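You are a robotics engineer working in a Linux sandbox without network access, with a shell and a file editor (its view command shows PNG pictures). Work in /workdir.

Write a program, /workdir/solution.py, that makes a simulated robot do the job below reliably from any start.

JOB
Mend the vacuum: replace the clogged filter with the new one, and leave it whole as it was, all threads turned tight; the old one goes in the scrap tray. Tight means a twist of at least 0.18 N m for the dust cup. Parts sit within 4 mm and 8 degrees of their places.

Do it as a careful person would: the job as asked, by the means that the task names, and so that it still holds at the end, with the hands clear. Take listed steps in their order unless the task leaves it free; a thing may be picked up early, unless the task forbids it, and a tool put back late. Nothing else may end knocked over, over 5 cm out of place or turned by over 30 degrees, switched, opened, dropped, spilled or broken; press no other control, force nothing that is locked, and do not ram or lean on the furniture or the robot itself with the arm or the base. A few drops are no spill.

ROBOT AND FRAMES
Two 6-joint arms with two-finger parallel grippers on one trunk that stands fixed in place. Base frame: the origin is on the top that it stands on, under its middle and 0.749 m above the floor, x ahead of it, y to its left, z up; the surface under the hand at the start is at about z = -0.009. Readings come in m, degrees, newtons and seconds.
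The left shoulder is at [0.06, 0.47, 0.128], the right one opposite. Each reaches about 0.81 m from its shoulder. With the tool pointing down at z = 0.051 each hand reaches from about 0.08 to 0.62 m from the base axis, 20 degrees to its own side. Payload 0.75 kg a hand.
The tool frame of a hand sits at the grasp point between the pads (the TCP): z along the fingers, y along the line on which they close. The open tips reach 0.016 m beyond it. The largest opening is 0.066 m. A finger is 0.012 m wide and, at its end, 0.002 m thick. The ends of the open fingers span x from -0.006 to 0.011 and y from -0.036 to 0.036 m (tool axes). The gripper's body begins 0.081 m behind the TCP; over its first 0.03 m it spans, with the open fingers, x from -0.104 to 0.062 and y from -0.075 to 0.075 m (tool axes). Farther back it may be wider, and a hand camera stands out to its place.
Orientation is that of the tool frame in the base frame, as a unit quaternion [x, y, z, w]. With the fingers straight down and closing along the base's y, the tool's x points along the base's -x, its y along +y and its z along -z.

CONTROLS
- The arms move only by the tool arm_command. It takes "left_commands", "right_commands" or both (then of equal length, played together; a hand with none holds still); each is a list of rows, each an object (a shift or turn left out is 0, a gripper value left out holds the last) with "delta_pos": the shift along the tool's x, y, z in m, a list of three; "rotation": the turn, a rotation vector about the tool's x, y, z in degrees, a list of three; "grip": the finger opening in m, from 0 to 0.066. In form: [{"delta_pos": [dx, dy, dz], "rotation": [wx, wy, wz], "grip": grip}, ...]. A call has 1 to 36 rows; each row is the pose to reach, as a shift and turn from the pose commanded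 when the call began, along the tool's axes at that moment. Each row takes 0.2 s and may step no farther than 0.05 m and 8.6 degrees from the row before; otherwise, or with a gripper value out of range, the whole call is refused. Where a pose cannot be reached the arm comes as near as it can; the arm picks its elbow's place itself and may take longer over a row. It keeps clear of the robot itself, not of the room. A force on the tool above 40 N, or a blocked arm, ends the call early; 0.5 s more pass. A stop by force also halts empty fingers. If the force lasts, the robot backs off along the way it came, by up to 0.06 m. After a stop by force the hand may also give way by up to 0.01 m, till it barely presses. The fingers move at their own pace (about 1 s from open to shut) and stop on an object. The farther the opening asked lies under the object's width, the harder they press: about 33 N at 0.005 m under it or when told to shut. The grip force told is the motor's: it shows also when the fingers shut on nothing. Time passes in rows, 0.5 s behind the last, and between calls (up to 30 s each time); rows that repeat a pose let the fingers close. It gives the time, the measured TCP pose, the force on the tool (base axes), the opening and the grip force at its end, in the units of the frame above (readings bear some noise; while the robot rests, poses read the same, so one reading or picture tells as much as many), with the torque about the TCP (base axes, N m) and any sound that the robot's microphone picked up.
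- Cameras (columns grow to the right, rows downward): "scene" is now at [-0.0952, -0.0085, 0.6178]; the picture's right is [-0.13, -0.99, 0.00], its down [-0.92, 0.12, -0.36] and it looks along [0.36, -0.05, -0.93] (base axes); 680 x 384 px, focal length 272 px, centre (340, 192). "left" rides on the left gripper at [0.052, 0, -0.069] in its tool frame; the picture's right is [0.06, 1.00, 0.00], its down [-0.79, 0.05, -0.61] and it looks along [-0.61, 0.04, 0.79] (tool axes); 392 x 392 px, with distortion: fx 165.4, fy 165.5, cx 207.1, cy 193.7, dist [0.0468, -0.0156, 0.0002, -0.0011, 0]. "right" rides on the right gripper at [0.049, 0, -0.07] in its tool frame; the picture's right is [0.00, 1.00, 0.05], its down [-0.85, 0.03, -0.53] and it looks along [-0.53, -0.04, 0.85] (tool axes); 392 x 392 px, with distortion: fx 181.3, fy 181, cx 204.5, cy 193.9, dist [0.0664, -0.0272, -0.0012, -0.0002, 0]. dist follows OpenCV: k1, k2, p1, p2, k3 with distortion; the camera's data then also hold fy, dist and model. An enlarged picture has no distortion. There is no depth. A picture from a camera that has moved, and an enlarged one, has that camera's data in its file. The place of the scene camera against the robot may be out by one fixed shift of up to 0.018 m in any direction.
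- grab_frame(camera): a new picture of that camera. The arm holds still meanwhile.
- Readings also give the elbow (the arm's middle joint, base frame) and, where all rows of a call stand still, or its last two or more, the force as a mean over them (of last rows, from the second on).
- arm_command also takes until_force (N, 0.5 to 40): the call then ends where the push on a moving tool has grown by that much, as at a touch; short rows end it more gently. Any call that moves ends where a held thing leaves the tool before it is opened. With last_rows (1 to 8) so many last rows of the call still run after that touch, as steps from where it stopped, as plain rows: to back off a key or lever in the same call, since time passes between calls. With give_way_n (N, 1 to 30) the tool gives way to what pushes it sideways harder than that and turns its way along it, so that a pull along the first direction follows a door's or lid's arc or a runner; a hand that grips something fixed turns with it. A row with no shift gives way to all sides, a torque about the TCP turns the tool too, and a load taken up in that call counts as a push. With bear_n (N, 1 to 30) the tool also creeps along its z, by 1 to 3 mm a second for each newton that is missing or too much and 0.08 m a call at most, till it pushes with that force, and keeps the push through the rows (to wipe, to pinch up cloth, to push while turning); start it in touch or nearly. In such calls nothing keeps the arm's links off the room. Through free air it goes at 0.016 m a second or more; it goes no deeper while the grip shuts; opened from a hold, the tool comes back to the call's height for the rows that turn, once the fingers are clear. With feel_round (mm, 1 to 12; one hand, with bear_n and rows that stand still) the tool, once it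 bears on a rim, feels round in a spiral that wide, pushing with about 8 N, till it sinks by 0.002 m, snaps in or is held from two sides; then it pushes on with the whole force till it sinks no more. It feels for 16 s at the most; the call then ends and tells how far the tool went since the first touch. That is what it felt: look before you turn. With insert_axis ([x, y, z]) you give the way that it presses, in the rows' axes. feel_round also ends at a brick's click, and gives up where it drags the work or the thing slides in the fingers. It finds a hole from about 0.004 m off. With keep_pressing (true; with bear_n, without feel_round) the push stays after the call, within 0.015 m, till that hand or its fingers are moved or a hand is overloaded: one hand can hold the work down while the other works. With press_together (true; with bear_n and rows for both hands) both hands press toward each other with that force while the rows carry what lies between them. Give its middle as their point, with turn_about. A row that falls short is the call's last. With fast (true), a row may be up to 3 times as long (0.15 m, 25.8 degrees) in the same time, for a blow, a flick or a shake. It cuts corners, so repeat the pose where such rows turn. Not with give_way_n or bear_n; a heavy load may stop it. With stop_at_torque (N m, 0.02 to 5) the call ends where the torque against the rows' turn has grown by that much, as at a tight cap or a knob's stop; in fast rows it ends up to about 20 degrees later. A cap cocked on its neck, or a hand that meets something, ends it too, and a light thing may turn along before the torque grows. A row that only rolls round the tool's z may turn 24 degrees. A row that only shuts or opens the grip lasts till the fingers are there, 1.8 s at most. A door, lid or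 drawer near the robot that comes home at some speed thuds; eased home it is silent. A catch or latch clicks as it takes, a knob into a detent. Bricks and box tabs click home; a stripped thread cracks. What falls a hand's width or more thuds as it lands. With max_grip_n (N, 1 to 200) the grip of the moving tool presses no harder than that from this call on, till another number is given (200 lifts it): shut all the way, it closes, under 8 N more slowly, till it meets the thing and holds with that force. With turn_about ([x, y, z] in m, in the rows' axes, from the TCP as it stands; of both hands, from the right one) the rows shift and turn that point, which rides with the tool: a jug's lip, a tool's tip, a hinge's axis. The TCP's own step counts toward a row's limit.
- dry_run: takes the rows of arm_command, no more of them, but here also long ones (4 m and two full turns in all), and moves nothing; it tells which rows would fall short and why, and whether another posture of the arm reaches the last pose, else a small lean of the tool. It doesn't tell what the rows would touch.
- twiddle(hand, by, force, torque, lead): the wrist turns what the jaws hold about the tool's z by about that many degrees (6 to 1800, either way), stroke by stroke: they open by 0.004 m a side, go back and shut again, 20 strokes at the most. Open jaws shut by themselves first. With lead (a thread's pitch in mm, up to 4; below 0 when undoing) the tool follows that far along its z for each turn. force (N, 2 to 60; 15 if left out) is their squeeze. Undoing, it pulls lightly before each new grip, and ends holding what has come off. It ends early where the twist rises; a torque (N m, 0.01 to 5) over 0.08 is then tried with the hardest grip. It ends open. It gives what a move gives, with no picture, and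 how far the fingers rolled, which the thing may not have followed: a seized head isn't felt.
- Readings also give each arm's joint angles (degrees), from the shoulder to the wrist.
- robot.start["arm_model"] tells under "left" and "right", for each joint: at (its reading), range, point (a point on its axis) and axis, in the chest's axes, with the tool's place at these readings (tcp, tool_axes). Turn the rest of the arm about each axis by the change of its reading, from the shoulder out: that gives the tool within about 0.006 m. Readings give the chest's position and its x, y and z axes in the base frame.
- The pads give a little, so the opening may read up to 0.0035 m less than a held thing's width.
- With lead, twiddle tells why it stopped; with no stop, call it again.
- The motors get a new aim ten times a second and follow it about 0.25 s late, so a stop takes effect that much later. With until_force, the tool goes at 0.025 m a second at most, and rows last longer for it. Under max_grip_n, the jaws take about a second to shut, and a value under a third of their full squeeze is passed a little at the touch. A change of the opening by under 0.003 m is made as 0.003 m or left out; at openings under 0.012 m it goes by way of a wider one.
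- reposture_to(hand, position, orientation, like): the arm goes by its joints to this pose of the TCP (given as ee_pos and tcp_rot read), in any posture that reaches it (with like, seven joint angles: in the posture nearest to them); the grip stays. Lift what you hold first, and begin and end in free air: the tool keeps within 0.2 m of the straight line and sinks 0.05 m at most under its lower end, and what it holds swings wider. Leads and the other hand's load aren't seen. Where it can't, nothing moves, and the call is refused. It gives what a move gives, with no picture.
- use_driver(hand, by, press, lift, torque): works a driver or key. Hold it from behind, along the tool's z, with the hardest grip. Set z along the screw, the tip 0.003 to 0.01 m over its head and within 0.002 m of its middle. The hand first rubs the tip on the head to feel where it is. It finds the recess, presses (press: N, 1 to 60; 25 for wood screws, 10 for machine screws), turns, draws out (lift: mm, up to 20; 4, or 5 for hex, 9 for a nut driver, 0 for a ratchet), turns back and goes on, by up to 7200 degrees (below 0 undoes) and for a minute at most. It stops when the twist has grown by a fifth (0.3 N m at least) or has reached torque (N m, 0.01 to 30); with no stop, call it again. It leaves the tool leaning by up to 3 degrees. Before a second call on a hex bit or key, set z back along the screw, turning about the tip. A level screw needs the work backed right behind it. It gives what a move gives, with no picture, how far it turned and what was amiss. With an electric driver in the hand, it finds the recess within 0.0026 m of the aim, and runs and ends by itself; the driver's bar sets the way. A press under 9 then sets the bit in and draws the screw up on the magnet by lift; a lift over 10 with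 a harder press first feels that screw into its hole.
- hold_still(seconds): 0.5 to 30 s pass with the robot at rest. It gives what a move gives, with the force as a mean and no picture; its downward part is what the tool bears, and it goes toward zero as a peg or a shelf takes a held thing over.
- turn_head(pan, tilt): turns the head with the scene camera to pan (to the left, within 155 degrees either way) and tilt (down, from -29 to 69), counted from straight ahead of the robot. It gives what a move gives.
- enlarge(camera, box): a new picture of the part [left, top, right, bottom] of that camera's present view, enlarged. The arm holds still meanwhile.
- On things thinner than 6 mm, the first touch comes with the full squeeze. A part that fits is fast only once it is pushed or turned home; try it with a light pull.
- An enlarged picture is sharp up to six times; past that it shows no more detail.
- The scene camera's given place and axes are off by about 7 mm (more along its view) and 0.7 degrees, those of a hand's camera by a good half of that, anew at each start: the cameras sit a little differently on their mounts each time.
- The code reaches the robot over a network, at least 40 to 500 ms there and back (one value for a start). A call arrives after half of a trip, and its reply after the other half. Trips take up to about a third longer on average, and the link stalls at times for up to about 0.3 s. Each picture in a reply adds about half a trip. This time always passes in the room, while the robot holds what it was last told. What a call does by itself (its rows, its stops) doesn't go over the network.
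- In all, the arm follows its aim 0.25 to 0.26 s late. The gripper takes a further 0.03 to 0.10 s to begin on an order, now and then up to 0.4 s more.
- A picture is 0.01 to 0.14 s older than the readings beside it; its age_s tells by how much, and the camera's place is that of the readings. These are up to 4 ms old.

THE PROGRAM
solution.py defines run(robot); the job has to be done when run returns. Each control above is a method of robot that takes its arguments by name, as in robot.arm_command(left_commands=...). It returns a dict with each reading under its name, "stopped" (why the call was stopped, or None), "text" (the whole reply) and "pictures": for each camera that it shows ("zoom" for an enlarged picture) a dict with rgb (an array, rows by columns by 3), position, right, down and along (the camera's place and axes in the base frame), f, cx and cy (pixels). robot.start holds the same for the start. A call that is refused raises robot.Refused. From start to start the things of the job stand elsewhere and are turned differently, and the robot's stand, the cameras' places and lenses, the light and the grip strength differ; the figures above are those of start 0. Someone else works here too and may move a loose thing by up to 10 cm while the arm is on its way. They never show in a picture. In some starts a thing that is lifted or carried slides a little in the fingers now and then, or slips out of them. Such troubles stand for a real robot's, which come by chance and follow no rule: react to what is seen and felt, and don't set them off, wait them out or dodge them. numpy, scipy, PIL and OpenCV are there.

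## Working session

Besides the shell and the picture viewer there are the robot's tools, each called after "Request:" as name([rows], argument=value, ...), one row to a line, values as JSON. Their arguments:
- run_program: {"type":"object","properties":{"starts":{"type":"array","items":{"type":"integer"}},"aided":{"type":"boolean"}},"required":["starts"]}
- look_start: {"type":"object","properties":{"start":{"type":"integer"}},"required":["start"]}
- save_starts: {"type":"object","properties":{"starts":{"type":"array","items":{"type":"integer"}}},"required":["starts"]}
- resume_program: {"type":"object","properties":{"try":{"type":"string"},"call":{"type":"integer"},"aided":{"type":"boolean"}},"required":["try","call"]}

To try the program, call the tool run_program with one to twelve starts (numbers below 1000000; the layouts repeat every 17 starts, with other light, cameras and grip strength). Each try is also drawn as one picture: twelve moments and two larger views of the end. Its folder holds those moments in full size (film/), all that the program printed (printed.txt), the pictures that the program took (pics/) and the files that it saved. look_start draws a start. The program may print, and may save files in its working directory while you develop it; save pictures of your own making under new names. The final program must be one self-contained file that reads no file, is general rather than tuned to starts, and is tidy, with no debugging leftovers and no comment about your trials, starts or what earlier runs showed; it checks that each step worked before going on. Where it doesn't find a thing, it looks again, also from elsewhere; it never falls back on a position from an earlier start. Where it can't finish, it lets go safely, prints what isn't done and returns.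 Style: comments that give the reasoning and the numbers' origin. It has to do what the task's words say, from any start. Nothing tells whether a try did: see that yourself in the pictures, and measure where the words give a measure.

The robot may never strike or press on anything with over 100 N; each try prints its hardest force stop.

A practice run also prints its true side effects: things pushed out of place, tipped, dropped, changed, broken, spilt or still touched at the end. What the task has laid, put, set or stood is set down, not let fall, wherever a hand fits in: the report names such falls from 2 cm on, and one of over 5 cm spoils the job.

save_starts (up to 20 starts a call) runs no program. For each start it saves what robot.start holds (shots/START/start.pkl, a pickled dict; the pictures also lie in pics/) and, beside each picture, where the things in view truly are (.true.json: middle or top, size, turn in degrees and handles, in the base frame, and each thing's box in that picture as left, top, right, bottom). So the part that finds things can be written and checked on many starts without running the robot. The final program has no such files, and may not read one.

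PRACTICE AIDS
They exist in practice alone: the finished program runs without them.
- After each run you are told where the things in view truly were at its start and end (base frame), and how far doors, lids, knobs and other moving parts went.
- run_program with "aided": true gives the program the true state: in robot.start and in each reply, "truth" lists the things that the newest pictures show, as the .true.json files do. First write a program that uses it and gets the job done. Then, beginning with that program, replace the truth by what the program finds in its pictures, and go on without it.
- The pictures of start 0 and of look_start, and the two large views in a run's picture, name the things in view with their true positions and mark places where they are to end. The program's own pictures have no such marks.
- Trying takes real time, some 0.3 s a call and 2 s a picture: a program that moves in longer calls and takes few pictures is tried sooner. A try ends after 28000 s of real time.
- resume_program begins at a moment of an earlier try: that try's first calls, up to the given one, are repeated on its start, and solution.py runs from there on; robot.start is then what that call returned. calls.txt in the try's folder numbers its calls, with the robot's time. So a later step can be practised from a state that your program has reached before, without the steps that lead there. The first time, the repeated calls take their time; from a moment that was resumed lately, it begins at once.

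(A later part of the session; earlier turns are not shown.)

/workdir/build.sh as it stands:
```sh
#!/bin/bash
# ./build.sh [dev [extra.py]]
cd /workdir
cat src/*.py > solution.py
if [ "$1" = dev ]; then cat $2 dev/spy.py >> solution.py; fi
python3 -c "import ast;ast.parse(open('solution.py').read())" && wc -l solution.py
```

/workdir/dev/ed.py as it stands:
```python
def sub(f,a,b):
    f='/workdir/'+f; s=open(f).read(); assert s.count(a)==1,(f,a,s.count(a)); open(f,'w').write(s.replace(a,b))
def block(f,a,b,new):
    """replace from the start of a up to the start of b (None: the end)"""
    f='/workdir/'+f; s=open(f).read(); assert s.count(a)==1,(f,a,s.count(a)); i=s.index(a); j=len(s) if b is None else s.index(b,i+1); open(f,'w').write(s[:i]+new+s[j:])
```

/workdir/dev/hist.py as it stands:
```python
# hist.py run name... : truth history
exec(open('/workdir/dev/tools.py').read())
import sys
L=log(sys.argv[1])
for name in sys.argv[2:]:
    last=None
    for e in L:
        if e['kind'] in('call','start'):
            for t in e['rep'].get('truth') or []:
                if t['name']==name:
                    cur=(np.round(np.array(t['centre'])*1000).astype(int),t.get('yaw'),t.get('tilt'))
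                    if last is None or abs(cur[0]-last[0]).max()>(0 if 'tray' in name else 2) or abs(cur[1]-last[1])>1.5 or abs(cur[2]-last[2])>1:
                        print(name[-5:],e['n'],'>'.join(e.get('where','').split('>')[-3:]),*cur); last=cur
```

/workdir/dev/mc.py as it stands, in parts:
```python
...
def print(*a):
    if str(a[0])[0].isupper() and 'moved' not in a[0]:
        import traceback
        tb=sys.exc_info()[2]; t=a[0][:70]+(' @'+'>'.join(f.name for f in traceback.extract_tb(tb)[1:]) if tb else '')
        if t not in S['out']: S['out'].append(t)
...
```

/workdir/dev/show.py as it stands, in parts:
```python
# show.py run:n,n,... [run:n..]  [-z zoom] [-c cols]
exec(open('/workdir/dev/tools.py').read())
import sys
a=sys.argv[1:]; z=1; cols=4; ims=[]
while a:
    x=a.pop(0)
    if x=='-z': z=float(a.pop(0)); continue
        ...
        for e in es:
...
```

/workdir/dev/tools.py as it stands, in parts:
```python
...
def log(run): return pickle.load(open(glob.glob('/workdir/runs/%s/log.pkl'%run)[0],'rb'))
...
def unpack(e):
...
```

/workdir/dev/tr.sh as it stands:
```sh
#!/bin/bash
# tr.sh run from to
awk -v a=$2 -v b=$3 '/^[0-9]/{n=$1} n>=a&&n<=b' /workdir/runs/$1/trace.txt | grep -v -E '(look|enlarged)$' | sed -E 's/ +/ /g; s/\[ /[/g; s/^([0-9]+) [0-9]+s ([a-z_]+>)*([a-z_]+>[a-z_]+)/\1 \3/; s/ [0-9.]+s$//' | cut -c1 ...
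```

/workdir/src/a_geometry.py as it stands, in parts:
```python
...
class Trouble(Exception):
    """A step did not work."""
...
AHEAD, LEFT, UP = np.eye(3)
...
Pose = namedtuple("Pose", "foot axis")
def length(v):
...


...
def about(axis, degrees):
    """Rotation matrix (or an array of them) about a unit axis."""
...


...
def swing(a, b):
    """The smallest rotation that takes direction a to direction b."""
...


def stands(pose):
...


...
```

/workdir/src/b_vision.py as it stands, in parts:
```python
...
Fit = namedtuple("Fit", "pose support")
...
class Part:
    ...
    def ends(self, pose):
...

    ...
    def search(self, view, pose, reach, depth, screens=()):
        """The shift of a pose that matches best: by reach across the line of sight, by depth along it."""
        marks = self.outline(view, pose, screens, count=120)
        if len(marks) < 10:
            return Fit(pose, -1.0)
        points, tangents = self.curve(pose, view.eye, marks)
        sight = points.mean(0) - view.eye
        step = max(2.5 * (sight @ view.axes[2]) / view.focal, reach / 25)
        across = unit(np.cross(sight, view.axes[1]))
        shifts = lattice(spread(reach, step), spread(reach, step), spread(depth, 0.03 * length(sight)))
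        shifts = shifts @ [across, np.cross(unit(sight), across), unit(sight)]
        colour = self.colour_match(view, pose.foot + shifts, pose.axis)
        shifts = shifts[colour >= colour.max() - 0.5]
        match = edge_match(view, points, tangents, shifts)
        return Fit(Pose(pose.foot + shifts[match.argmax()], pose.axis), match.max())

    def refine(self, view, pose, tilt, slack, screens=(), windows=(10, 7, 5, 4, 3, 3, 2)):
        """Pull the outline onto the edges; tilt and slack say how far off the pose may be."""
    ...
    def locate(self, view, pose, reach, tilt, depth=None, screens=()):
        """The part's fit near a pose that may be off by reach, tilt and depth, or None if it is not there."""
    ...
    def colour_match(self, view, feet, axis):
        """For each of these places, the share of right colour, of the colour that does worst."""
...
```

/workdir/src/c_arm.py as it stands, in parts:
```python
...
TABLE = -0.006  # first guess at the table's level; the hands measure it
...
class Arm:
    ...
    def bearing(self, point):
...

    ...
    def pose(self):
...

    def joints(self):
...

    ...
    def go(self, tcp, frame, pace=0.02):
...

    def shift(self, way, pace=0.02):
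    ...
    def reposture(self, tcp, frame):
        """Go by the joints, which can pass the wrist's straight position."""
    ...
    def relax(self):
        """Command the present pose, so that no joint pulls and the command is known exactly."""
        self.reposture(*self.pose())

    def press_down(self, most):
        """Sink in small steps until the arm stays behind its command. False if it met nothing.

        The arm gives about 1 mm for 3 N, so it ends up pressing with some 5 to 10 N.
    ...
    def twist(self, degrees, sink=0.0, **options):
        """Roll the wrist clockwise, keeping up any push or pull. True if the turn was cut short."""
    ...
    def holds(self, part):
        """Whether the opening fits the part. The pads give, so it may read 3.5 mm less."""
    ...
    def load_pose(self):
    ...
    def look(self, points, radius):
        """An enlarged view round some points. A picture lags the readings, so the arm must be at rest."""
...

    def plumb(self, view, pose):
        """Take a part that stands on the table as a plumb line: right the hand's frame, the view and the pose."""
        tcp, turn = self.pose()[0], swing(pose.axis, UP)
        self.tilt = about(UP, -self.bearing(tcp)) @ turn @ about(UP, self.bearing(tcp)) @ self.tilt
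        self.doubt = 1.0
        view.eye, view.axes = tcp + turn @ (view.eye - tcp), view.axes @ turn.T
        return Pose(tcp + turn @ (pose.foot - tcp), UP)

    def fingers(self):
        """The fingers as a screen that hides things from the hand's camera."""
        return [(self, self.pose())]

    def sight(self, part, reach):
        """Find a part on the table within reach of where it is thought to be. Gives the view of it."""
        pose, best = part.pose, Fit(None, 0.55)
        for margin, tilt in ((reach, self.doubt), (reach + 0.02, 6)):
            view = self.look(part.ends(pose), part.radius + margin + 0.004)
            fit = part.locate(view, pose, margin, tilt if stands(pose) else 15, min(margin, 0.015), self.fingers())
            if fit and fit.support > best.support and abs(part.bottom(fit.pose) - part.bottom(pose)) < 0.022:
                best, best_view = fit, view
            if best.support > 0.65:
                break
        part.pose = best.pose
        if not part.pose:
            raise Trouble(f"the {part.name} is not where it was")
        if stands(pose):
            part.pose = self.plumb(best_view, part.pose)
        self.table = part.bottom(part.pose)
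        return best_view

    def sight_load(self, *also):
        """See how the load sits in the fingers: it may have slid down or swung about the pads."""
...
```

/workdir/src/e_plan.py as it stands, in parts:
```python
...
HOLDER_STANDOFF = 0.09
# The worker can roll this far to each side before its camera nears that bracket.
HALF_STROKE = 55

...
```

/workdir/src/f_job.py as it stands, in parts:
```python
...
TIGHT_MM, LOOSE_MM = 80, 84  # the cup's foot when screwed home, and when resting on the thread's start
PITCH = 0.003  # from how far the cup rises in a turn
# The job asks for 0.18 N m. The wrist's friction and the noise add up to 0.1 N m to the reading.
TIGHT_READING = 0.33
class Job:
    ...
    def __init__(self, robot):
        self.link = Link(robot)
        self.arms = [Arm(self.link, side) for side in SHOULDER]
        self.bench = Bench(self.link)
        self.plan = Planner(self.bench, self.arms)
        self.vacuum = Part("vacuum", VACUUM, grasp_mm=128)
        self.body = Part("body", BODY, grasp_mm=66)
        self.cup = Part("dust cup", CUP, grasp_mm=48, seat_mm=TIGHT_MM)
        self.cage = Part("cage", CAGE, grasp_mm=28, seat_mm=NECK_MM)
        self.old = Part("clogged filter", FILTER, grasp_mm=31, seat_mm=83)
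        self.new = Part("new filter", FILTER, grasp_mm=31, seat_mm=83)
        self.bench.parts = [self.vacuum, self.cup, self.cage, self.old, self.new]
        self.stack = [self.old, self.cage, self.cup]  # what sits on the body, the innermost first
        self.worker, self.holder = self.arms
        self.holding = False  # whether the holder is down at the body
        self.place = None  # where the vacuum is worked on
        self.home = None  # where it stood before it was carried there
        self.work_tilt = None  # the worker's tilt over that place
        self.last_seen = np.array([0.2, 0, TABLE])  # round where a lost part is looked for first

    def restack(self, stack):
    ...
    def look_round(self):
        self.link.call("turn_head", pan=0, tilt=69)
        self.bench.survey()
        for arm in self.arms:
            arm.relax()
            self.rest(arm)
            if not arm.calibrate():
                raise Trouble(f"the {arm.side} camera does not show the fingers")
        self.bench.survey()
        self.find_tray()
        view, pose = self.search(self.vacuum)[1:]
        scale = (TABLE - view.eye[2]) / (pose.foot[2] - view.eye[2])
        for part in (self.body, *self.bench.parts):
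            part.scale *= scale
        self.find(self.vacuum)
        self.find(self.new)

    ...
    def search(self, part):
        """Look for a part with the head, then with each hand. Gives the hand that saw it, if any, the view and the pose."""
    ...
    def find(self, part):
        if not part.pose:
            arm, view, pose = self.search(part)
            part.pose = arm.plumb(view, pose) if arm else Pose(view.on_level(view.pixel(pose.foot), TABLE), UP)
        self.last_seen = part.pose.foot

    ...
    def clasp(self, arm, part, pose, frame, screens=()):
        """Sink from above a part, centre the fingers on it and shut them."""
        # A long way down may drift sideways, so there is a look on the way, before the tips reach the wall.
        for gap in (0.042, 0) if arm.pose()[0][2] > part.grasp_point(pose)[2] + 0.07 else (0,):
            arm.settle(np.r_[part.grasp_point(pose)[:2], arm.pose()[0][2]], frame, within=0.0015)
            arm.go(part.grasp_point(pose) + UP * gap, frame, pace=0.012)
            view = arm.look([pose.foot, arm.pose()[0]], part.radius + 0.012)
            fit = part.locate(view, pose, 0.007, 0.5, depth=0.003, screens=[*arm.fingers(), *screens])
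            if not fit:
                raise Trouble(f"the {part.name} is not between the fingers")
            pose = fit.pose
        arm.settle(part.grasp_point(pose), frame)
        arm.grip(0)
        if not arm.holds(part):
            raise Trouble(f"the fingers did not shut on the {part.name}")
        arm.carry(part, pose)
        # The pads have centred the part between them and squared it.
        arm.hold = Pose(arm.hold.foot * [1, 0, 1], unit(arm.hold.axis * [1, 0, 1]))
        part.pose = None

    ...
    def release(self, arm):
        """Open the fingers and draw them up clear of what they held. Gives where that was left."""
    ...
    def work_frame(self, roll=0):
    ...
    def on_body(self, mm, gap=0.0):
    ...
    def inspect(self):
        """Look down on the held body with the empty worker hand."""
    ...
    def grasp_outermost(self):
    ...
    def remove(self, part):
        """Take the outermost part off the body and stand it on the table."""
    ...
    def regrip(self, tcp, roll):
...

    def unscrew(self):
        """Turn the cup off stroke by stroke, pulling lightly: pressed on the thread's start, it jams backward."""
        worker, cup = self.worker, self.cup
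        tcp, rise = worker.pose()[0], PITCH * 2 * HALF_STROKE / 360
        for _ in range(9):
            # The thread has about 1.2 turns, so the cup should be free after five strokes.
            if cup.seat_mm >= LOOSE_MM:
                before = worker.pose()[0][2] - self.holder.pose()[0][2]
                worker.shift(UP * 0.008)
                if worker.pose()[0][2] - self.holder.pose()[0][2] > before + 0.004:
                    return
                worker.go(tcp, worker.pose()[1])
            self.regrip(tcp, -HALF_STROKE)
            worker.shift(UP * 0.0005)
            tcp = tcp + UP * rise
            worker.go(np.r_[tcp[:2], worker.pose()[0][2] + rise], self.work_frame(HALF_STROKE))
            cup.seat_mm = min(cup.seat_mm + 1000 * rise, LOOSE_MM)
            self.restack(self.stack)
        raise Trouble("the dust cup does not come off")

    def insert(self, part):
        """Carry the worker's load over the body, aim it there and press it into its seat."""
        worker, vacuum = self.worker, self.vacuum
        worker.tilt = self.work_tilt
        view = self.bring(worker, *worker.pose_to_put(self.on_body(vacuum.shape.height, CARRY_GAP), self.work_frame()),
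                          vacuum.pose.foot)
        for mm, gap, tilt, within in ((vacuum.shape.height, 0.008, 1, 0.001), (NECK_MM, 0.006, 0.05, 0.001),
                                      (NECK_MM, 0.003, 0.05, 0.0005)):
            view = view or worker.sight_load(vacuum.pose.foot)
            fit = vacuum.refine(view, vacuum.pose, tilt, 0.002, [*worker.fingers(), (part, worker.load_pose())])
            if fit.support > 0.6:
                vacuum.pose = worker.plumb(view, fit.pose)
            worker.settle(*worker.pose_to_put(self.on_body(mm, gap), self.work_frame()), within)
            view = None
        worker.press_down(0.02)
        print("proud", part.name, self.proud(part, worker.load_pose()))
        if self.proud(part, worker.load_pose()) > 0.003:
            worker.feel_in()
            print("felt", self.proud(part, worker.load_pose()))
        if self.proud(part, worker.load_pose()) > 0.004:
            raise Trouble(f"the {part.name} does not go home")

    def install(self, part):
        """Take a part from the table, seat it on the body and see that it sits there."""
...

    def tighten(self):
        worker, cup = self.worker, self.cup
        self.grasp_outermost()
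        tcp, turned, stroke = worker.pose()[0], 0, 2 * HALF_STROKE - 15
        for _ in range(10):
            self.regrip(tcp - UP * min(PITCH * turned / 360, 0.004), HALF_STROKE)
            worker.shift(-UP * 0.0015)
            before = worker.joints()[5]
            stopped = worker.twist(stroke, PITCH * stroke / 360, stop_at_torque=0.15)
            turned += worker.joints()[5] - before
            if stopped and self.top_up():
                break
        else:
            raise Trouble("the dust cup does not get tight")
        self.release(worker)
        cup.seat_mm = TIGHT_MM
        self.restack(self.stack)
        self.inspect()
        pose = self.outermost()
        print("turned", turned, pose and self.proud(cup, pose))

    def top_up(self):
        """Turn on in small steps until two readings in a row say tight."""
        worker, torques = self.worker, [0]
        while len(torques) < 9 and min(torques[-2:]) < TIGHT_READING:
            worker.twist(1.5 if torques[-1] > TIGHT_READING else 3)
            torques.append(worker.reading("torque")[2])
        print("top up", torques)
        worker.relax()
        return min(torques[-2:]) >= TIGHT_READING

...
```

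```bash
cd /workdir && cat dev/slides.py; python3 dev/slides.py '02*' | head -40
```

```text
# slides.py pattern : how loads moved in the fingers between looks
exec(open('/workdir/dev/tools.py').read())
import sys
for f in sorted(glob.glob('/workdir/runs/%s/log.pkl'%sys.argv[1])):
    L=pickle.load(open(f,'rb')); by={}
    for e in L:
        if e['kind']=='fit' and 'sight_load' in e['where']: by.setdefault(e['n'],[]).append(e)
    out=[]
    for n,es in by.items():
        ref=Pose(*es[0]['ref']); b=es[0]['fit']
        for e in es[1:]:
            if e['fit'] and e['fit'][1]>b[1]+.1: b=e['fit']
        p=Pose(*b[0]); d=(p.foot-ref.foot)*1000; a=angle_between(p.axis,ref.axis)
        if length(d)>2.5 or a>3 or b[1]<.6: out.append('%d %s %s q%.2f d%s a%.0f'%(n,es[0]['where'].split('>')[-2],es[0]['part']['name'][:8],b[1],np.round(d).astype(int),a))
    print(f.split('/')[-2],len(by),'; '.join(out))
020_start1 18 
020_start10 24 
020_start2 18 78 remove dust cup q0.60 d[ -3   1 -10] a5
020_start5 20 
020_start6 54 189 take cage q0.77 d[ 0  0 -3] a1
020_start8 22 136 remove dust cup q0.45 d[1 0 0] a0
021_start11 26 239 bring cage q0.79 d[ 0 -3 -8] a6
021_start12 26 
021_start13 24 
021_start14 25 40 take vacuum q0.70 d[  0  -3 -19] a0
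021_start15 24 123 remove dust cup q0.68 d[ 2  0 -1] a0
021_start16 26 172 bring clogged  q0.81 d[ 0  0 -3] a0
021_start23 4 79 remove dust cup q0.73 d[  2  -1 -20] a2; 81 bring dust cup q0.67 d[ 4 17  8] a19; 85 bring dust cup q0.65 d[0 8 2] a8
021_start9 2 
022_start17 22 
022_start18 18 162 insert new filt q0.82 d[ 0  0 -5] a0
022_start19 22 
022_start20 1 89 recover dust cup q0.51 d[ -2   1 -15] a1
022_start21 24 133 bring cage q0.72 d[ 1  1 -5] a1
022_start24 24 128 lift dust cup q0.84 d[ 3 -1  1] a1
022_start25 28 80 lift new filt q0.80 d[1 3 1] a6; 254 bring new filt q0.87 d[ 0  0 -4] a0
022_start26 4 
```

```bash
cd /workdir && for r in runs/02[012]_*; do echo "$r strokes $(grep -c 'unscrew>regrip>grip' $r/trace.txt) tests: $(grep -E 'remove>(unscrew>)?shift>go' $r/trace.txt | head -14 | awk '{printf "%s ", $0}' | grep -oE 'F\[[^]]*\]' | sed -E 's/.* (-?[0-9]+)\]/\1/' | tr '\n' ' ') | $(grep '## turned' $r/trace.txt | cut -c1-60)"; done; python3 dev/hist.py 022_start20 'dust cup' 'vacuum body' | head -20
```

```text
runs/020_start1 strokes 10 tests: -6 -10 -12 -10 -1 -8 -8 -7 -8  | ## turned 479.4997708794075 4.235814064759702e-05
runs/020_start10 strokes 10 tests: -6 -7 -8 -9 -10 -9 -8 -9 -9  | ## turned 488.6094367342741 -6.638294052571658e-05
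runs/020_start2 strokes 10 tests: -4 -10 -11 -5 -5 -9 -9 -8 -8  | ## turned 496.4456966001586 9.458604942461091e-05
runs/020_start5 strokes 10 tests: -9 -4 -10 -6 -2 -8 -7 -7 -8  | ## turned 459.7675272457551 -2.8503634112664322e-05
runs/020_start6 strokes 10 tests: -7 -3 -6 -4 -6 -8 -9 -8 -8  | ## turned 447.3313513925558 -0.00035337264779965183
runs/020_start8 strokes 12 tests: -8 -13 -9 -9 -7 -20 -13 -9 -9 -8 -9  | ## turned 635.6362771848477 0.00017052843409302854
runs/021_start11 strokes 10 tests: -7 -9 -8 -5 -4 -10 -8 -9 -10  | ## turned 594.8389116531216 0.00017337576594209092
runs/021_start12 strokes 10 tests: -6 -1 -7 0 -8 -8 -9 -6 -7  | ## turned 602.3686824874925 0.00015404750698531922
runs/021_start13 strokes 10 tests: -6 -5 -10 -10 -7 -9 -9 -9 -9  | ## turned 516.6562187009123 0.00021362412358268135
runs/021_start14 strokes 12 tests: -7 -12 -7 -11 -11 -19 -12 -9 -9 -10 -9  | ## turned 538.9083340667212 -8.26914554875463e-05
runs/021_start15 strokes 12 tests: -3 -5 -1 -6 -7 -19 -1 -8 -8 -8 -8  | ## turned 610.3156972705445 -4.154285129330526e-05
runs/021_start16 strokes 10 tests: -4 -6 -2 -8 -4 -8 -8 -8 -8  | ## turned 460.8258699630528 0.0002180343717425176
runs/021_start23 strokes 10 tests: -9 -11 -9 -6 -6 -8 -9  | 
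runs/021_start9 strokes 0 tests:  | 
runs/022_start17 strokes 10 tests: -8 -2 -6 0 -6 -7 -8 -8 -7  | ## turned 455.6081049644247 -3.9437805784525715e-05
runs/022_start18 strokes 10 tests: -9 -10 -7 -3 -2 -8 -7 -8 -8  | 
runs/022_start19 strokes 10 tests: -5 -6 -12 -9 1 -7 -9 -8 -10  | ## turned 494.91324248912076 -5.368764560291506e-05
runs/022_start20 strokes 10 tests: -5 -6 -4 -3 -4 -7 -21  | 
runs/022_start21 strokes 10 tests: -9 -8 -8 -7 -6 -8 -9 -9 -8  | ## turned 436.00550614178087 -0.0001437399407501344
runs/022_start24 strokes 12 tests: -4 -12 -1 -8 -13 -19 -5 -10 -10 -10 -9  | ## turned 580.4511269613621 0.0001296841095884821
runs/022_start25 strokes 12 tests: -6 -3 -10 -8 -12 -19 -8 -9 -8 -8 -8  | ## turned 635.1618259270588 7.708440398361549e-05
runs/022_start26 strokes 0 tests:  | 
t cup 0  [ 316 -107  131] -144.0 0
t cup 61 remove>unscrew>go [ 318 -107  133] -34.0 1
t cup 66 remove>unscrew>go [ 317 -107  133] 76.0 0
t cup 72 remove>unscrew>go [ 317 -107  135] -174.0 0
t cup 77 remove>unscrew>go [ 317 -107  135] -64.0 0
t cup 83 remove>unscrew>go [ 317 -108  137] 45.0 0
t cup 85 remove>shift>go [ 316 -109  142] 45.0 1
t cup 86 lift>shift>go [ 316 -112  176] 39.0 4
t cup 90 put>bring>travel [ 330 -175  165] -43.0 44
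t cup 96 let_go>shift>go [ 329 -173  185] -44.0 42
t cup 97 clear_view>let_go>grip [ 355 -264   19] 17.0 90
 body 0  [ 316 -107   41] -144.0 0
 body 85 remove>shift>go [ 317 -111   47] -143.0 1
 body 86 lift>shift>go [ 319 -118   81] -144.0 4
 body 90 put>bring>travel [ 314 -112   97] -149.0 44
 body 96 let_go>shift>go [ 314 -112  114] -148.0 42
 body 97 clear_view>let_go>grip [ 328 -173   19] -163.0 90
```

```bash
cd /workdir && cat > /tmp/q.py <<'E'
exec(open('/workdir/dev/tools.py').read())
for f in sorted(glob.glob('/workdir/runs/02[012]*/log.pkl')):
    L=[e for e in pickle.load(open(f,'rb')) if e['kind']=='call']
    out=[]
    for a,b in zip(L,L[1:]):
        if b['where'] in('remove>unscrew>shift>go','remove>shift>go') and 'left_ee_pos' in a['rep']:
            h='left' if 'left_commands' in b['args'] else 'right'; o='left' if h=='right' else 'right'
            d=b['args'][h+'_commands'][-1]['delta_pos'][2]
            if d<-0.005 and b['rep'][h+'_width']>0.046:
                out.append('%d: w%.1f h%.1f F%.0f hF%.0f'%(b['n'],1000*(b['rep'][h+'_ee_pos'][2]-a['rep'][h+'_ee_pos'][2]),1000*(b['rep'][o+'_ee_pos'][2]-a['rep'][o+'_ee_pos'][2]),b['rep'][h+'_wrist_force'][2],b['rep'][o+'_wrist_force'][2]-a['rep'][o+'_wrist_force'][2]))
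    print(f.split('/')[-2],'; '.join(out))
E
python3 /tmp/q.py
```

```text
020_start1 52: w0.0 h0.0 F-6 hF-2; 57: w0.3 h0.2 F-10 hF0; 68: w0.0 h-0.1 F-10 hF2; 76: w6.8 h0.0 F-8 hF-3; 77: w11.4 h0.0 F-8 hF0
020_start10 92: w0.1 h0.0 F-6 hF-1; 99: w0.0 h0.0 F-7 hF2; 105: w0.1 h0.3 F-8 hF-0; 111: w0.1 h0.1 F-9 hF-0; 116: w-0.1 h0.0 F-10 hF-0; 118: w6.2 h-0.1 F-9 hF-2; 119: w11.1 h0.0 F-8 hF-1
020_start2 57: w0.3 h0.4 F-10 hF1; 68: w0.1 h0.0 F-5 hF1; 75: w6.3 h0.0 F-9 hF-1; 76: w10.4 h0.0 F-9 hF0
020_start5 58: w0.1 h0.3 F-9 hF1; 79: w1.0 h0.0 F-6 hF1; 84: w0.1 h0.0 F-2 hF0; 86: w7.9 h0.0 F-8 hF0; 87: w12.7 h0.0 F-7 hF-1
020_start6 54: w0.3 h-0.1 F-7 hF0; 64: w0.1 h0.0 F-6 hF0; 77: w6.8 h-0.1 F-8 hF-2; 78: w11.6 h0.0 F-9 hF-1
020_start8 126: w3.9 h3.9 F-20 hF2; 133: w7.4 h0.0 F-9 hF-0; 134: w11.2 h0.0 F-9 hF1
021_start11 132: w0.0 h0.0 F-4 hF0; 134: w6.8 h0.0 F-10 hF1; 135: w10.9 h0.0 F-8 hF-2
021_start12 78: w0.0 h0.0 F-6 hF1; 89: w0.2 h0.1 F-7 hF-0; 95: w0.0 h0.0 F-0 hF0; 103: w0.0 h0.0 F-8 hF0; 105: w8.1 h0.0 F-8 hF-1; 106: w10.3 h0.0 F-9 hF-1
021_start13 80: w0.1 h0.0 F-6 hF-0; 91: w0.1 h0.0 F-10 hF3; 96: w0.1 h0.0 F-10 hF0; 101: w0.4 h0.0 F-7 hF1; 103: w6.6 h0.0 F-9 hF-1; 104: w11.0 h0.0 F-9 hF-0
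021_start14 97: w0.0 h0.0 F-7 hF0; 102: w0.1 h0.0 F-11 hF-0; 107: w0.1 h0.0 F-11 hF0; 109: w3.1 h3.3 F-19 hF1; 116: w7.5 h0.0 F-9 hF-2; 117: w11.6 h0.0 F-9 hF0
021_start15 97: w0.0 h0.0 F-1 hF-0; 110: w0.5 h0.6 F-7 hF0; 112: w3.6 h3.6 F-19 hF0; 119: w8.5 h0.0 F-8 hF-3; 120: w11.3 h0.0 F-8 hF2
021_start16 100: w-0.1 h0.0 F-4 hF-0; 115: w0.0 h0.0 F-8 hF0; 122: w8.1 h0.0 F-8 hF0; 123: w11.9 h0.0 F-8 hF-0
021_start23 54: w0.3 h0.0 F-9 hF0; 69: w0.2 h0.0 F-6 hF-1; 74: w0.6 h0.0 F-6 hF-0; 76: w7.3 h0.0 F-8 hF1; 77: w11.3 h0.0 F-9 hF1
021_start9 
022_start17 112: w0.5 h0.5 F-8 hF-1; 125: w0.5 h0.5 F-6 hF0; 138: w8.0 h0.0 F-7 hF0; 139: w12.0 h0.0 F-8 hF-1
022_start18 56: w0.5 h0.4 F-9 hF0; 77: w0.1 h0.0 F-2 hF2; 79: w6.8 h0.0 F-8 hF0; 80: w11.4 h0.0 F-7 hF-0
022_start19 79: w1.1 h0.0 F1 hF2; 81: w8.3 h0.0 F-7 hF-0; 82: w10.0 h0.0 F-9 hF1
022_start20 60: w0.1 h0.0 F-5 hF0; 65: w0.0 h0.0 F-6 hF0; 84: w7.4 h0.2 F-7 hF0; 85: w5.9 h5.6 F-21 hF2
022_start21 95: w0.0 h0.0 F-8 hF2; 107: w6.8 h0.0 F-8 hF-1; 108: w10.6 h0.0 F-9 hF-1
022_start24 90: w0.1 h0.1 F-4 hF-1; 105: w0.1 h0.1 F-8 hF-0; 114: w2.8 h2.7 F-19 hF2; 124: w7.0 h0.0 F-10 hF0; 125: w10.6 h0.0 F-10 hF-0
022_start25 134: w0.5 h0.6 F-6 hF-0; 140: w0.1 h0.0 F-3 hF0; 160: w2.9 h2.9 F-19 hF0; 167: w7.8 h0.0 F-9 hF-0; 168: w12.9 h0.0 F-8 hF-2
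022_start26 
```

```bash
cd /workdir && cat dev/refit.py; grep -n -E "^## |REFUSED|NONE" runs/022_start26/trace.txt | head -12; cat > /tmp/q.py <<'E'
exec(open('/workdir/dev/tools.py').read())
for e in log('022_start26'):
    if e['kind']=='fit' and not e['fit'] and 'clasp' in e['where']:
        v,p,scr=unpack(e); pose=Pose(*e['ref'])
        print(e['n'],p.name,'colour at seed',p.colour_match(v,pose.foot[None],pose.axis),'search',p.search(v,pose,.007,.003,scr).pose.foot-pose.foot,'refine',p.refine(v,pose,.5,.007,scr).support)
E
python3 /tmp/q.py
```

```text
# refit.py glob [where-substring]: run the logged fits again with the present code
exec(open('/workdir/dev/tools.py').read())
import sys
for d in sorted(glob.glob('runs/'+sys.argv[1])):
    for e in log(d[5:]):
        if e['kind']!='fit' or e['fn']!='best_fit' or not eval(sys.argv[2] if len(sys.argv)>2 else '1'): continue
        v,p,scr=unpack(e); t=time.time(); f=p.best_fit(v,[Pose(*x) for x in e['seeds']],screens=scr,**e['args'])
        o=e['fit']; print(d[5:],e['n'],e['where'][-28:],p.name,'was',o and round(o[1],2),'now',f and (round(f.support,2),(f.pose.foot*1000).round(1),np.degrees(f.pose.axis[:2]).round(1)),'moved',o and f and round(length(p.grasp_point(f.pose)-p.grasp_point(Pose(*o[0])))*1000,1),'%.1fs'%(time.time()-t))
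27:      fit new filter: NONE 0.3s
29:      fit new filter: NONE 0.3s
31:      fit new filter: NONE 0.4s
136:      fit dust cup: NONE 0.1s
137:## RAISED in remove>grasp_outermost>clasp
138:## Trouble: the dust cup is not between the fingers.
185:      fit dust cup: NONE 0.1s
186:## RAISED in remove>grasp_outermost>clasp
187:## Trouble: the dust cup is not between the fingers.
239:      fit dust cup: NONE 0.1s
240:## RAISED in remove>grasp_outermost>clasp
241:## Trouble: the dust cup is not between the fingers.
108 dust cup colour at seed [0.] search [-0.0005 -0.0039 -0.0076] refine 0.7462724
147 dust cup colour at seed [0.] search [-0.0001 -0.003  -0.0072] refine 0.7418743
191 dust cup colour at seed [0.] search [-0.0009 -0.0043 -0.0079] refine 0.76200837
227 dust cup colour at seed [0.] search [-0.0008 -0.0039 -0.0076] refine 0.74080807
265 dust cup colour at seed [0.] search [ 0.0046 -0.0042 -0.006 ] refine 0.73911786
302 dust cup colour at seed [0.] search [-0.0003 -0.0042 -0.0077] refine 0.7613324
```

```bash
cd /workdir && grep -n -E "^## |REFUSED|NONE" runs/022_start17/trace.txt | head -30; dev/tr.sh 022_start17 15 62 170 | head -60
```

```text
285:## proud new filter -6.6295439446723e-05
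294:## sits (array([ 0.0003, -0.0015, -0.0011]), 0.4005019251164268)
337:## proud cage -0.00032402072017333194
347:## sits (array([-0.    , -0.0015,  0.0004]), 0.4143686982491075)
391:## proud dust cup -0.0029779342491073196
399:## sits (array([ 0.,  0., -0.]), 0.04496451416553544)
448:## top up [0, 0.43, 0.4]
457:## turned 455.6081049644247 -3.9437805784525715e-05
483:      fit clogged filter: NONE 0.1s
484:## RAISED in scrap>take>clasp
485:## Trouble: the clogged filter is not between the fingers.
499:      fit clogged filter: NONE 0.1s
500:## RAISED in scrap>take>clasp
501:## Trouble: the clogged filter is not between the fingers.
515:      fit clogged filter: NONE 0.1s
516:## RAISED in scrap>take>clasp
517:## Trouble: the clogged filter is not between the fingers.
533:      fit clogged filter: NONE 0.1s
534:## RAISED in scrap>take>clasp
535:## Trouble: the clogged filter is not between the fingers.
548:      fit clogged filter: NONE 0.1s
549:## RAISED in scrap>take>clasp
550:## Trouble: the clogged filter is not between the fingers.
564:      fit clogged filter: NONE 0.1s
565:## RAISED in scrap>take>clasp
566:## Trouble: the clogged filter is not between the fingers.
573:## Not done: put the clogged filter in the scrap tray; leave the vacuum in its place.
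15 find_tray>overview
16 search>overview
 fit vacuum: q0.84 foot [73.2 264.2 14.3] d [-2.8 0.2 20.3] ax [-1. 0.]
18 search>overview
 fit vacuum: q0.83 foot [79. 272.5 -5.7] d [3. 8.5 0.3] ax [-1. 0.]
20 search>overview
 fit new filter: q0.90 foot [68.1 136.7 -15.7] d [-3.9 4.7 -9.7] ax [-0.9 0.2]
22 hover>travel l [80.4 272.8 226.7] F[3 -7 4] T-0.06 w66.0 g0
 fit vacuum: q0.86 foot [103.1 287.5 -8.5] d [24. 14.9 -2.5] ax [-2.8 -2.6]
25 hover>go l [92.2 278.3 213.1] F[0 0 6] T0.03 w66.0 g0
 fit vacuum: q0.87 foot [92.3 276.6 -8.6] d [0.9 -0.4 1.2] ax [-0.2 0.1]
28 hover>travel l [92.3 277.2 224.1] F[0 5 -7] T-0.04 w66.0 g0
 fit vacuum: q0.87 foot [91.6 276.7 -8.9] d [0.2 -0.3 -0.3] ax [0. 0.1]
31 clasp>go l [92.6 277.2 166.5] F[0 1 6] T0.02 w66.0 g0
 fit vacuum: q0.84 foot [91.6 277. -9. ] d [-0.2 -0. -0. ] ax [-0. -0.]
33 clasp>go l [91.5 277.2 123.6] F[0 1 5] T0.01 w66.0 g0
 fit vacuum: q0.88 foot [90.9 276.9 -9.4] d [-0.6 -0.1 -0.5] ax [0.1 0. ]
35 clasp>grip l [91.4 277.1 123.4] F[0 -4 8] T0.07 w52.4 g24
36 shift>go l [91.5 276.8 152.8] F[0 -3 -12] T-0.03 w52.4 g24 {body [77 272 68] t1 y139.0} {cage [78 271 137] t1 y139.0} {dust cup [78 271 156] t1 y-139.0} {clogged filte
 fit vacuum: q0.86 foot [90.8 277.4 20.2] d [-1. -0.5 0.2] ax [0.3 -0.4]
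38 bring>travel l [165.7 104.6 152.4] F[-4 11 -6] T-0.01 w52.4 g24 {body [156 99 67] t0 y139.0} {cage [156 99 137] t0 y139.0} {dust cup [156 99 156] t0 y-139.0} {clogged 
 fit vacuum: q0.89 foot [165.4 104.5 19.7] d [-0.4 -0.9 -0.1] ax [0.1 -0.1]
40 set_down>go l [165.6 105.8 129.6] F[0 0 3] T-0.03 w52.4 g24 {body [156 100 45] t0 y139.0} {cage [156 100 114] t0 y139.0} {dust cup [156 100 133] t0 y-139.0} {clogged f
41 press_down>go l [165.2 106.3 123.7] F[-1 2 1] T-0.02 w52.4 g24 {body [156 101 39] t0 y139.0} {cage [156 100 108] t0 y139.0} {dust cup [156 100 127] t0 y-139.0} {clogge
42 set_down>press_down l [165.1 106.3 123.4] F[-1 1 4] T0.01 w52.4 g24
43 set_down>press_down l [165.1 106.1 123.4] F[1 -2 15] T0.0 w52.4 g24
44 set_down>press_down l [165.4 104.8 123.4] F[1 -5 18] T-0.04 w52.4 g24
45 release>grip l [165.1 105.7 120. ] F[0 -2 6] T0.04 w66.0 g0 {cage [156 102 108] t0 y139.0} {dust cup [156 101 127] t0 y-139.0} {clogged filter [156 102 101] t0 y138.0}
46 release>go l [164.5 104.8 212.6] F[1 -2 -7] T0.02 w66.0 g0
 fit vacuum: q0.83 foot [165.3 107.6 -9.1] d [-0.3 2.2 0.1] ax [0.1 -0.1]
48 hover>travel l [65.1 133.9 84.5] F[4 10 1] T0.14 w66.0 g0
 fit new filter: q0.78 foot [76.3 130.1 -4.3] d [10.8 -4.7 1.7] ax [-0. 0.1]
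51 hover>go l [75.8 130.1 76. ] F[-2 0 5] T0.22 w66.0 g0
 fit new filter: q0.80 foot [77. 130.1 -4. ] d [0.8 -0.2 0.3] ax [-1. 0.7]
54 hover>go l [75.8 132.8 74.3] F[-2 -9 0] T0.16 w66.0 g0
 fit new filter: q0.81 foot [76.4 130.8 -3.9] d [0.7 -0.2 0.1] ax [-0.8 0.2]
56 settle>go l [74.9 131.5 74. ] F[3 9 1] T0.07 w66.0 g0
57 clasp>go l [74.5 130.2 28.1] F[-1 -1 5] T0.22 w66.0 g0
 fit new filter: q0.76 foot [75.8 130.9 -3.3] d [0.5 -0.2 0.6] ax [0.2 0.1]
59 clasp>settle l [75.5 130.3 28.1] F[0 -2 3] T-0.12 w66.0 g0
60 clasp>grip l [76. 130.6 28.1] F[1 2 4] T-0.07 w30.4 g24
61 shift>go l [75.1 129.8 56.8] F[1 -1 -7] T-0.2 w30.4 g24 {new filter [63 132 43] t0 y-154.0}
```

```bash
cd /workdir && sed -n 460,520p runs/022_start17/trace.txt | grep -v 'look$' | sed -E 's/ +/ /g' | cut -c1-170; python3 dev/show.py -z 1.0 -c 4 022_start17:$(grep -E 'scrap>take>(hover>sight|clasp)>look' runs/022_start17/trace.txt | head -4 | cut -d' ' -f1 | paste -sd,)
```

```text
364 573s scrap>clear_view>let_go>grip r [150.2 106.6 47.2] F[ 2 10 -8] T0.04 w66.0 g0
365 577s scrap>clear_view>let_go>go r [137. 18.7 49.6] F[ 2 11 -8] T0.0 w66.0 g0
366 580s scrap>clear_view>let_go>go r [135.8 17.5 149.3] F[ 0 0 -10] T0.04 w66.0 g0
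367 583s scrap>clear_view>let_go>reposture r [ 98.1 -230.7 323.2] F[ 0 0 -8] T0.04 w66.0 g0
368 588s scrap>clear_view>rest>travel r [ 299.6 -469.2 330. ] F[ 1 1 -5] T-0.04 w66.0 g0
369 588s scrap>find_tray>overview
370 596s scrap>take>hover>travel r [321.2 -21.4 78.7] F[-10 -13 1] T0.2 w66.0 g0
 fit clogged filter: q0.87 foot [320. -36. -12.8] d [ -0.9 -15.1 -1.9] ax [-4.1 4.3] 3.1s
372 601s scrap>take>hover>go r [314.4 -28.8 66.3] F[15 16 -1] T0.16 w66.0 g0
 fit clogged filter: q0.65 foot [314.6 -29.3 -13.8] d [ 1.1 -0.2 -0.5] ax [ 0.5 -0.2] 0.1s
 fit clogged filter: q0.86 foot [312.3 -27.8 -13.5] d [-1.3 1.3 -0.1] ax [ 3.6 -2.2] 3.4s
375 606s scrap>take>hover>go r [317.2 -30.8 65.1] F[-14 -14 -1] T-0.14 w66.0 g0
 fit clogged filter: q0.64 foot [316.1 -30.5 -13.6] d [-1.2 0.3 -0.1] ax [0.1 0.2] 0.1s
 fit clogged filter: q0.88 foot [314.1 -37.1 -12.5] d [-3.1 -6.3 0.9] ax [2.8 9. ] 3.3s
378 611s scrap>take>hover>go r [318.6 -26.5 65.9] F[-15 -18 -2] T-0.11 w66.0 g0
379 612s scrap>take>clasp>settle r [319.2 -24.5 65.5] F[-15 -19 -2] T-0.07 w66.0 g0
380 615s scrap>take>clasp>go r [318.4 -25.1 18.1] F[5 3 4] T0.11 w66.0 g0
 fit clogged filter: NONE 0.1s
## RAISED in scrap>take>clasp
## Trouble: the clogged filter is not between the fingers.
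382 616s recover>relax>reposture l [300.2 470.1 328.5] F[ 2 1 -2] T-0.05 w66.0 g0
383 616s recover>grip l [300.2 470.1 328.5] F[ 0 0 -2] T-0.05 w66.0 g0
384 617s recover>relax>reposture r [318.4 -25. 18. ] F[-5 -5 -2] T-0.08 w66.0 g0
385 618s recover>grip r [318.4 -25. 18. ] F[-5 -5 -2] T-0.12 w66.0 g0
386 625s recover>rise>go r [317.3 -26. 199.2] F[ 4 5 -4] T0.01 w66.0 g0
387 632s recover>clear_view>rest>travel r [ 301. -470.2 328.4] F[10 1 7] T-0.04 w66.0 g0
388 632s scrap>find_tray>overview
389 640s scrap>take>hover>travel r [318.3 -25.1 76.8] F[-15 -19 -3] T-0.08 w66.0 g0
 fit clogged filter: q0.81 foot [320.1 -23.9 -12.7] d [ 2.3 1. -0. ] ax [0.2 0. ] 0.6s
391 642s scrap>take>clasp>settle>go r [319.8 -23.9 74.9] F[-16 -19 -3] T-0.12 w66.0 g0
392 645s scrap>take>clasp>go r [322.1 -25.2 17.6] F[3 5 4] T0.08 w66.0 g0
 fit clogged filter: NONE 0.1s
## RAISED in scrap>take>clasp
## Trouble: the clogged filter is not between the fingers.
394 646s recover>relax>reposture l [300.2 470.1 328.5] F[ 1 0 -2] T-0.02 w66.0 g0
395 647s recover>grip l [300.2 470.1 328.5] F[ 1 0 -2] T-0.07 w66.0 g0
396 647s recover>relax>reposture r [322.7 -25.7 16.3] F[5 7 0] T0.13 w66.0 g0
397 648s recover>grip r [322.8 -25.6 16.3] F[ 1 2 -1] T-0.08 w66.0 g0
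398 655s recover>rise>go r [320.5 -28.6 206.2] F[-3 -3 -3] T-0.15 w66.0 g0
399 662s recover>clear_view>rest>travel r [ 301.1 -470.1 328.6] F[12 1 9] T0.05 w66.0 g0
400 662s scrap>find_tray>overview
401 670s scrap>take>hover>travel r [320.5 -23.8 76.3] F[-15 -20 -3] T-0.05 w66.0 g0
 fit clogged filter: q0.76 foot [320.5 -23.9 -13.1] d [ 0. -0.1 -0.5] ax [ 0.1 -0.2] 0.5s
403 674s scrap>take>clasp>go r [320.4 -24.5 17.2] F[4 5 4] T0.13 w66.0 g0
 fit clogged filter: NONE 0.1s
## RAISED in scrap>take>clasp
## Trouble: the clogged filter is not between the fingers.
406 675s recover>relax>reposture l [300.2 470.1 328.5] F[ 1 0 -2] T-0.03 w66.0 g0
407 676s recover>grip l [300.2 470.1 328.5] F[ 2 0 -1] T-0.05 w66.0 g0
408 676s recover>relax>reposture r [320.5 -24.4 17. ] F[-5 -6 -2] T-0.11 w66.0 g0
```

View /tmp/a.png

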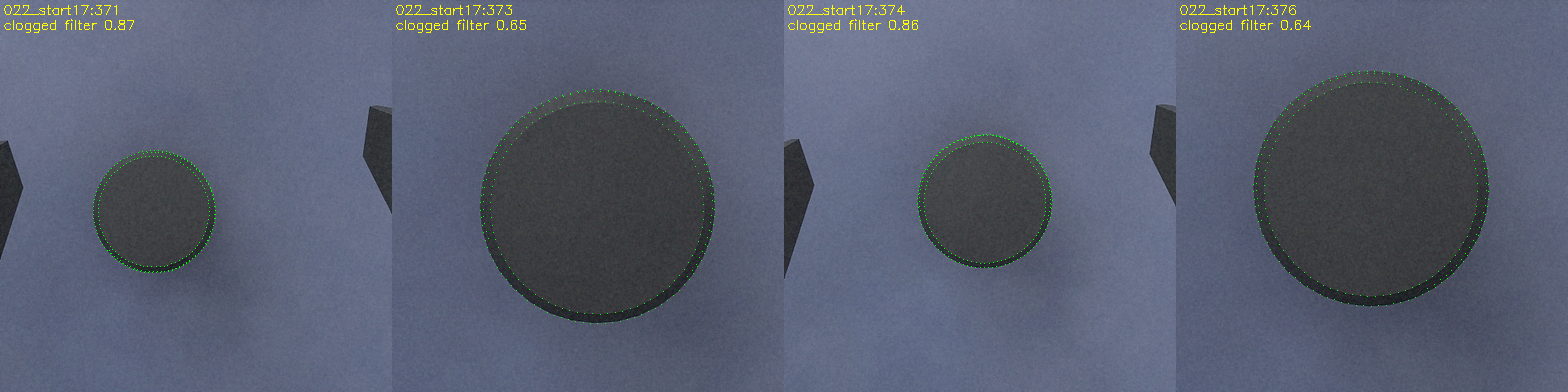

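```bash
cd /workdir && cat > /tmp/q.py <<'E'
exec(open('/workdir/dev/tools.py').read())
for f in sorted(glob.glob('/workdir/runs/02[012]*/log.pkl')):
    L=[e for e in pickle.load(open(f,'rb')) if e['kind']=='fit' and e['fit'] and e['part']['name']=='dust cup' and e['where'].endswith('outermost')]
    if len(L)>2:
        z=np.array([e['fit'][0][0][2] for e in L])*1000
        print(f.split('/')[-2],(z-z[0]).round(1),[round(1000*(e['truth']['dust cup']['centre'][2]-L[0]['truth']['dust cup']['centre'][2]),1) for e in L],round(L[0]['part']['scale'],3))
E
python3 /tmp/q.py
```

```text
020_start1 [ 0.   4.5  4.6 -0. ] [0.0, 4.0, 4.0, 0.0] 1.081
020_start10 [ 0.   4.5  4.2 -0.1] [0.0, 5.0, 5.0, 0.0] 1.053
020_start2 [ 0.   3.6  3.7 -0.9] [0.0, 4.0, 4.0, -1.0] 1.074
020_start5 [ 0.   2.2  2.4 -1.1] [0.0, 2.0, 2.0, -1.0] 0.935
020_start6 [ 0.   3.3  3.2 -0.5] [0.0, 3.0, 3.0, -1.0] 1.05
020_start8 [0.  5.8 5.6 0.2] [0.0, 5.0, 5.0, 0.0] 0.982
021_start11 [ 0.   4.7  4.7 -0.7] [0.0, 5.0, 5.0, 0.0] 1.018
021_start12 [ 0.   4.2  3.8 -0.5] [0.0, 4.0, 4.0, -1.0] 0.949
021_start13 [ 0.   3.7  3.3 -0.5] [0.0, 3.0, 3.0, -1.0] 0.988
021_start14 [0.  4.6 4.7 0.2] [0.0, 5.0, 5.0, 0.0] 1.016
021_start15 [ 0.   4.9  5.  -0.2] [0.0, 5.0, 5.0, 0.0] 0.983
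021_start16 [ 0.   2.8  3.2 -0.6] [0.0, 3.0, 3.0, -1.0] 0.985
022_start17 [ 0.   3.2  3.2 -0.6] [0.0, 3.0, 3.0, -1.0] 1.033
022_start18 [0.  4.7 4.6] [0.0, 5.0, 5.0] 1.083
022_start19 [ 0.   3.8  3.7 -0.8] [0.0, 4.0, 4.0, -1.0] 1.074
022_start21 [ 0.   3.   3.1 -0.7] [0.0, 4.0, 4.0, 0.0] 1.058
022_start24 [0.  5.1 5.  0.1] [0.0, 5.0, 5.0, 0.0] 1.046
022_start25 [0.  5.3 5.4 0.1] [0.0, 6.0, 6.0, 0.0] 0.991
022_start26 [0.  0.  0.2 0.3 0.5 0.1] [0.0, 0.0, 0.0, 0.0, 0.0, 0.0] 0.939
```

```bash
cd /workdir && cat > /tmp/e.py <<'E'
exec(open('/workdir/dev/ed.py').read())
sub('src/b_vision.py','''        colour = self.colour_match(view, pose.foot + shifts, pose.axis)
        shifts = shifts[colour >= colour.max() - 0.5]
''','''        if reach > 0.015:
            colour = self.colour_match(view, pose.foot + shifts, pose.axis)
            shifts = shifts[colour >= colour.max() - 0.5]
''')
sub('src/e_plan.py','''# The worker can roll this far to each side before its camera nears that bracket.
HALF_STROKE = 55''','''# The worker can roll this far to each side before its open fingers near that bracket.
HALF_STROKE = 40''')
sub('src/c_arm.py','''        self.reposture(*self.pose())
''','''        try:
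            self.reposture(*self.pose())
        except Trouble:  # it is refused while the hands are very near each other
            self.aim = self.joints()
''')
sub('src/c_arm.py','''        if stands(pose):
            part.pose = self.plumb(best_view, part.pose)
        self.table''','''        if side_on and stands(pose):
            part.pose = self.plumb(best_view, part.pose)
        self.table''')
sub('src/c_arm.py','''        pose, best = part.pose, Fit(None, 0.55)
        for margin, tilt in ((reach, self.doubt), (reach + 0.02, 6)):
            view = self.look(part.ends(pose), part.radius + margin + 0.004)
            fit = part.locate(view, pose, margin, tilt if stands(pose) else 15, min(margin, 0.015), self.fingers())
''','''        pose, best = part.pose, Fit(None, 0.55)
        for margin, tilt in ((reach, self.doubt), (reach + 0.02, 6)):
            view = self.look(part.ends(pose), part.radius + margin + 0.004)
            fit = part.locate(view, pose, margin, tilt if stands(pose) else 15, min(margin, 0.015), self.fingers())
''')
sub('src/c_arm.py','''        if side_on and stands(pose):
''','''        if stands(pose):
''')
block('src/c_arm.py','    def plumb(','    def fingers(','''    def plumb(self, view, part, pose):
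        """Take a part that stands on the table as a plumb line: right the hand's frame, the view and the pose."""
        tcp, turn = self.pose()[0], swing(pose.axis, UP)
        if length(np.cross(view.eye - pose.foot, pose.axis)) < part.radius + 0.012:
            # Seen end on, the part shows where its top is but not how it leans.
            return Pose(part.ends(pose)[1] - UP * part.height, UP)
        self.tilt = about(UP, -self.bearing(tcp)) @ turn @ about(UP, self.bearing(tcp)) @ self.tilt
        self.doubt = 1.0
        view.eye, view.axes = tcp + turn @ (view.eye - tcp), view.axes @ turn.T
        return Pose(tcp + turn @ (pose.foot - tcp), UP)

''')
sub('src/c_arm.py','self.plumb(best_view, part.pose)','self.plumb(best_view, part, part.pose)')
sub('src/f_job.py','arm.plumb(view, pose)','arm.plumb(view, part, pose)')
sub('src/f_job.py','worker.plumb(view, fit.pose)','worker.plumb(view, vacuum, fit.pose)')
sub('src/f_job.py','part.locate(view, pose, 0.007, 0.5, depth=0.003,','part.locate(view, pose, 0.007, arm.doubt / 2, depth=0.003,')
sub('src/f_job.py','''PITCH = 0.003  # from how far the cup rises in a turn
''','''RISE_PER_DEGREE = 0.004 / 550  # it takes up to 550 degrees from the one to the other
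''')
sub('src/f_job.py','''        self.last_seen = np.array([0.2, 0, TABLE])''','''        self.cup_level = None  # how high the cup sat at first
        self.last_seen = np.array([0.2, 0, TABLE])''')
block('src/f_job.py','    def unscrew(','    def insert(','''    def unscrew(self):
        """Turn the cup off stroke by stroke, pulling lightly: pressed on the thread's start, it jams backward."""
        worker, cup = self.worker, self.cup
        tcp, rise = worker.pose()[0], RISE_PER_DEGREE * 2 * HALF_STROKE
        self.cup_level = self.cup_level or worker.load_pose().foot[2]
        for _ in range(12):
            if cup.seat_mm >= LOOSE_MM and self.comes_off():
                return
            self.regrip(tcp, -HALF_STROKE)
            worker.shift(UP * 0.0005)
            worker.go(np.r_[tcp[:2], worker.pose()[0][2] + rise], self.work_frame(HALF_STROKE))
            tcp = tcp + UP * rise * (cup.seat_mm < LOOSE_MM)
            cup.seat_mm = min(cup.seat_mm + 1000 * rise, LOOSE_MM)
            self.restack(self.stack)
        raise Trouble("the dust cup does not come off")

    def comes_off(self):
        """Draw the cup up in short steps. It is put back if it draws the holder along or slides in the fingers."""
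        worker, grasped, level = self.worker, self.worker.hold, self.holder.pose()[0][2]
        for _ in range(3):
            before = worker.pose()
            worker.shift(UP * 0.007)
            if self.holder.pose()[0][2] > level + 0.0015:
                worker.go(*before)
                return False
        worker.sight_load()
        if length(worker.hold.foot - grasped.foot) < 0.008:
            return True
        worker.press_down(0.025)
        worker.hold = grasped
        return False

''')
block('src/f_job.py','    def tighten(','    def top_up(','''    def tighten(self):
        """Screw the cup on stroke by stroke, pressing lightly, and see that it got tight at the thread's end."""
        worker, cup = self.worker, self.cup
        self.install(cup)
        self.grasp_outermost()
        tcp, turned, stroke = worker.pose()[0], 0, 2 * HALF_STROKE - 5
        for _ in range(14):
            self.regrip(tcp - UP * min(RISE_PER_DEGREE * turned, 0.004), HALF_STROKE)
            worker.shift(-UP * 0.0015)
            before = worker.joints()[5]
            stopped = worker.twist(stroke, RISE_PER_DEGREE * stroke, stop_at_torque=0.15)
            turned += worker.joints()[5] - before
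            if stopped and worker.joints()[5] - before < stroke - 15 and self.top_up():
                break
        else:
            raise Trouble("the dust cup does not get tight")
        self.release(worker)
        cup.seat_mm = TIGHT_MM
        self.restack(self.stack)
        self.inspect()
        proud = self.on_body(TIGHT_MM).foot[2] - self.cup_level
        print("turned", turned, proud)
        # A crossed thread jams within the first turn, with the cup 2 mm or more too high.
        if turned < 400 and proud > 0.0012:
            self.remove(cup)
            raise Trouble("the dust cup jammed short of home")

''')
E
python3 /tmp/e.py && sed -n '/def install/,/def tighten/p' src/f_job.py
```

```text
    def install(self, part):
        """Take a part from the table, seat it on the body and see that it sits there."""
        worker = self.worker
        if part not in self.stack:
            self.stage(part, worker, UPRIGHT_GRASPS, self.plan.reserved)
            self.inspect()
            self.take(worker, part, self.plan.grasp(worker, part, part.pose.foot, UPRIGHT_GRASPS)[1])
            self.insert(part)
            self.restack(self.stack + [part])
            self.release(worker)
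        self.inspect()
        pose = self.outermost()
        print("sits", pose and (pose.foot - self.on_body(part.seat_mm).foot, angle_between(pose.axis, UP)))
        if not pose or self.proud(part, pose) > 0.004:
            self.remove(part)
            raise Trouble(f"the {part.name} does not sit right")

    def tighten(self):
```

```bash
cd /workdir && cat > /tmp/e.py <<'E'
exec(open('/workdir/dev/ed.py').read())
sub('src/f_job.py','''            arm.relax()
            if arm.load and not arm.holds(arm.load):
''','''            arm.relax()
            arm.doubt = 6.0
            if arm.load and not arm.holds(arm.load):
''')
E
python3 /tmp/e.py && ./build.sh dev
```

```text
1854 solution.py
```

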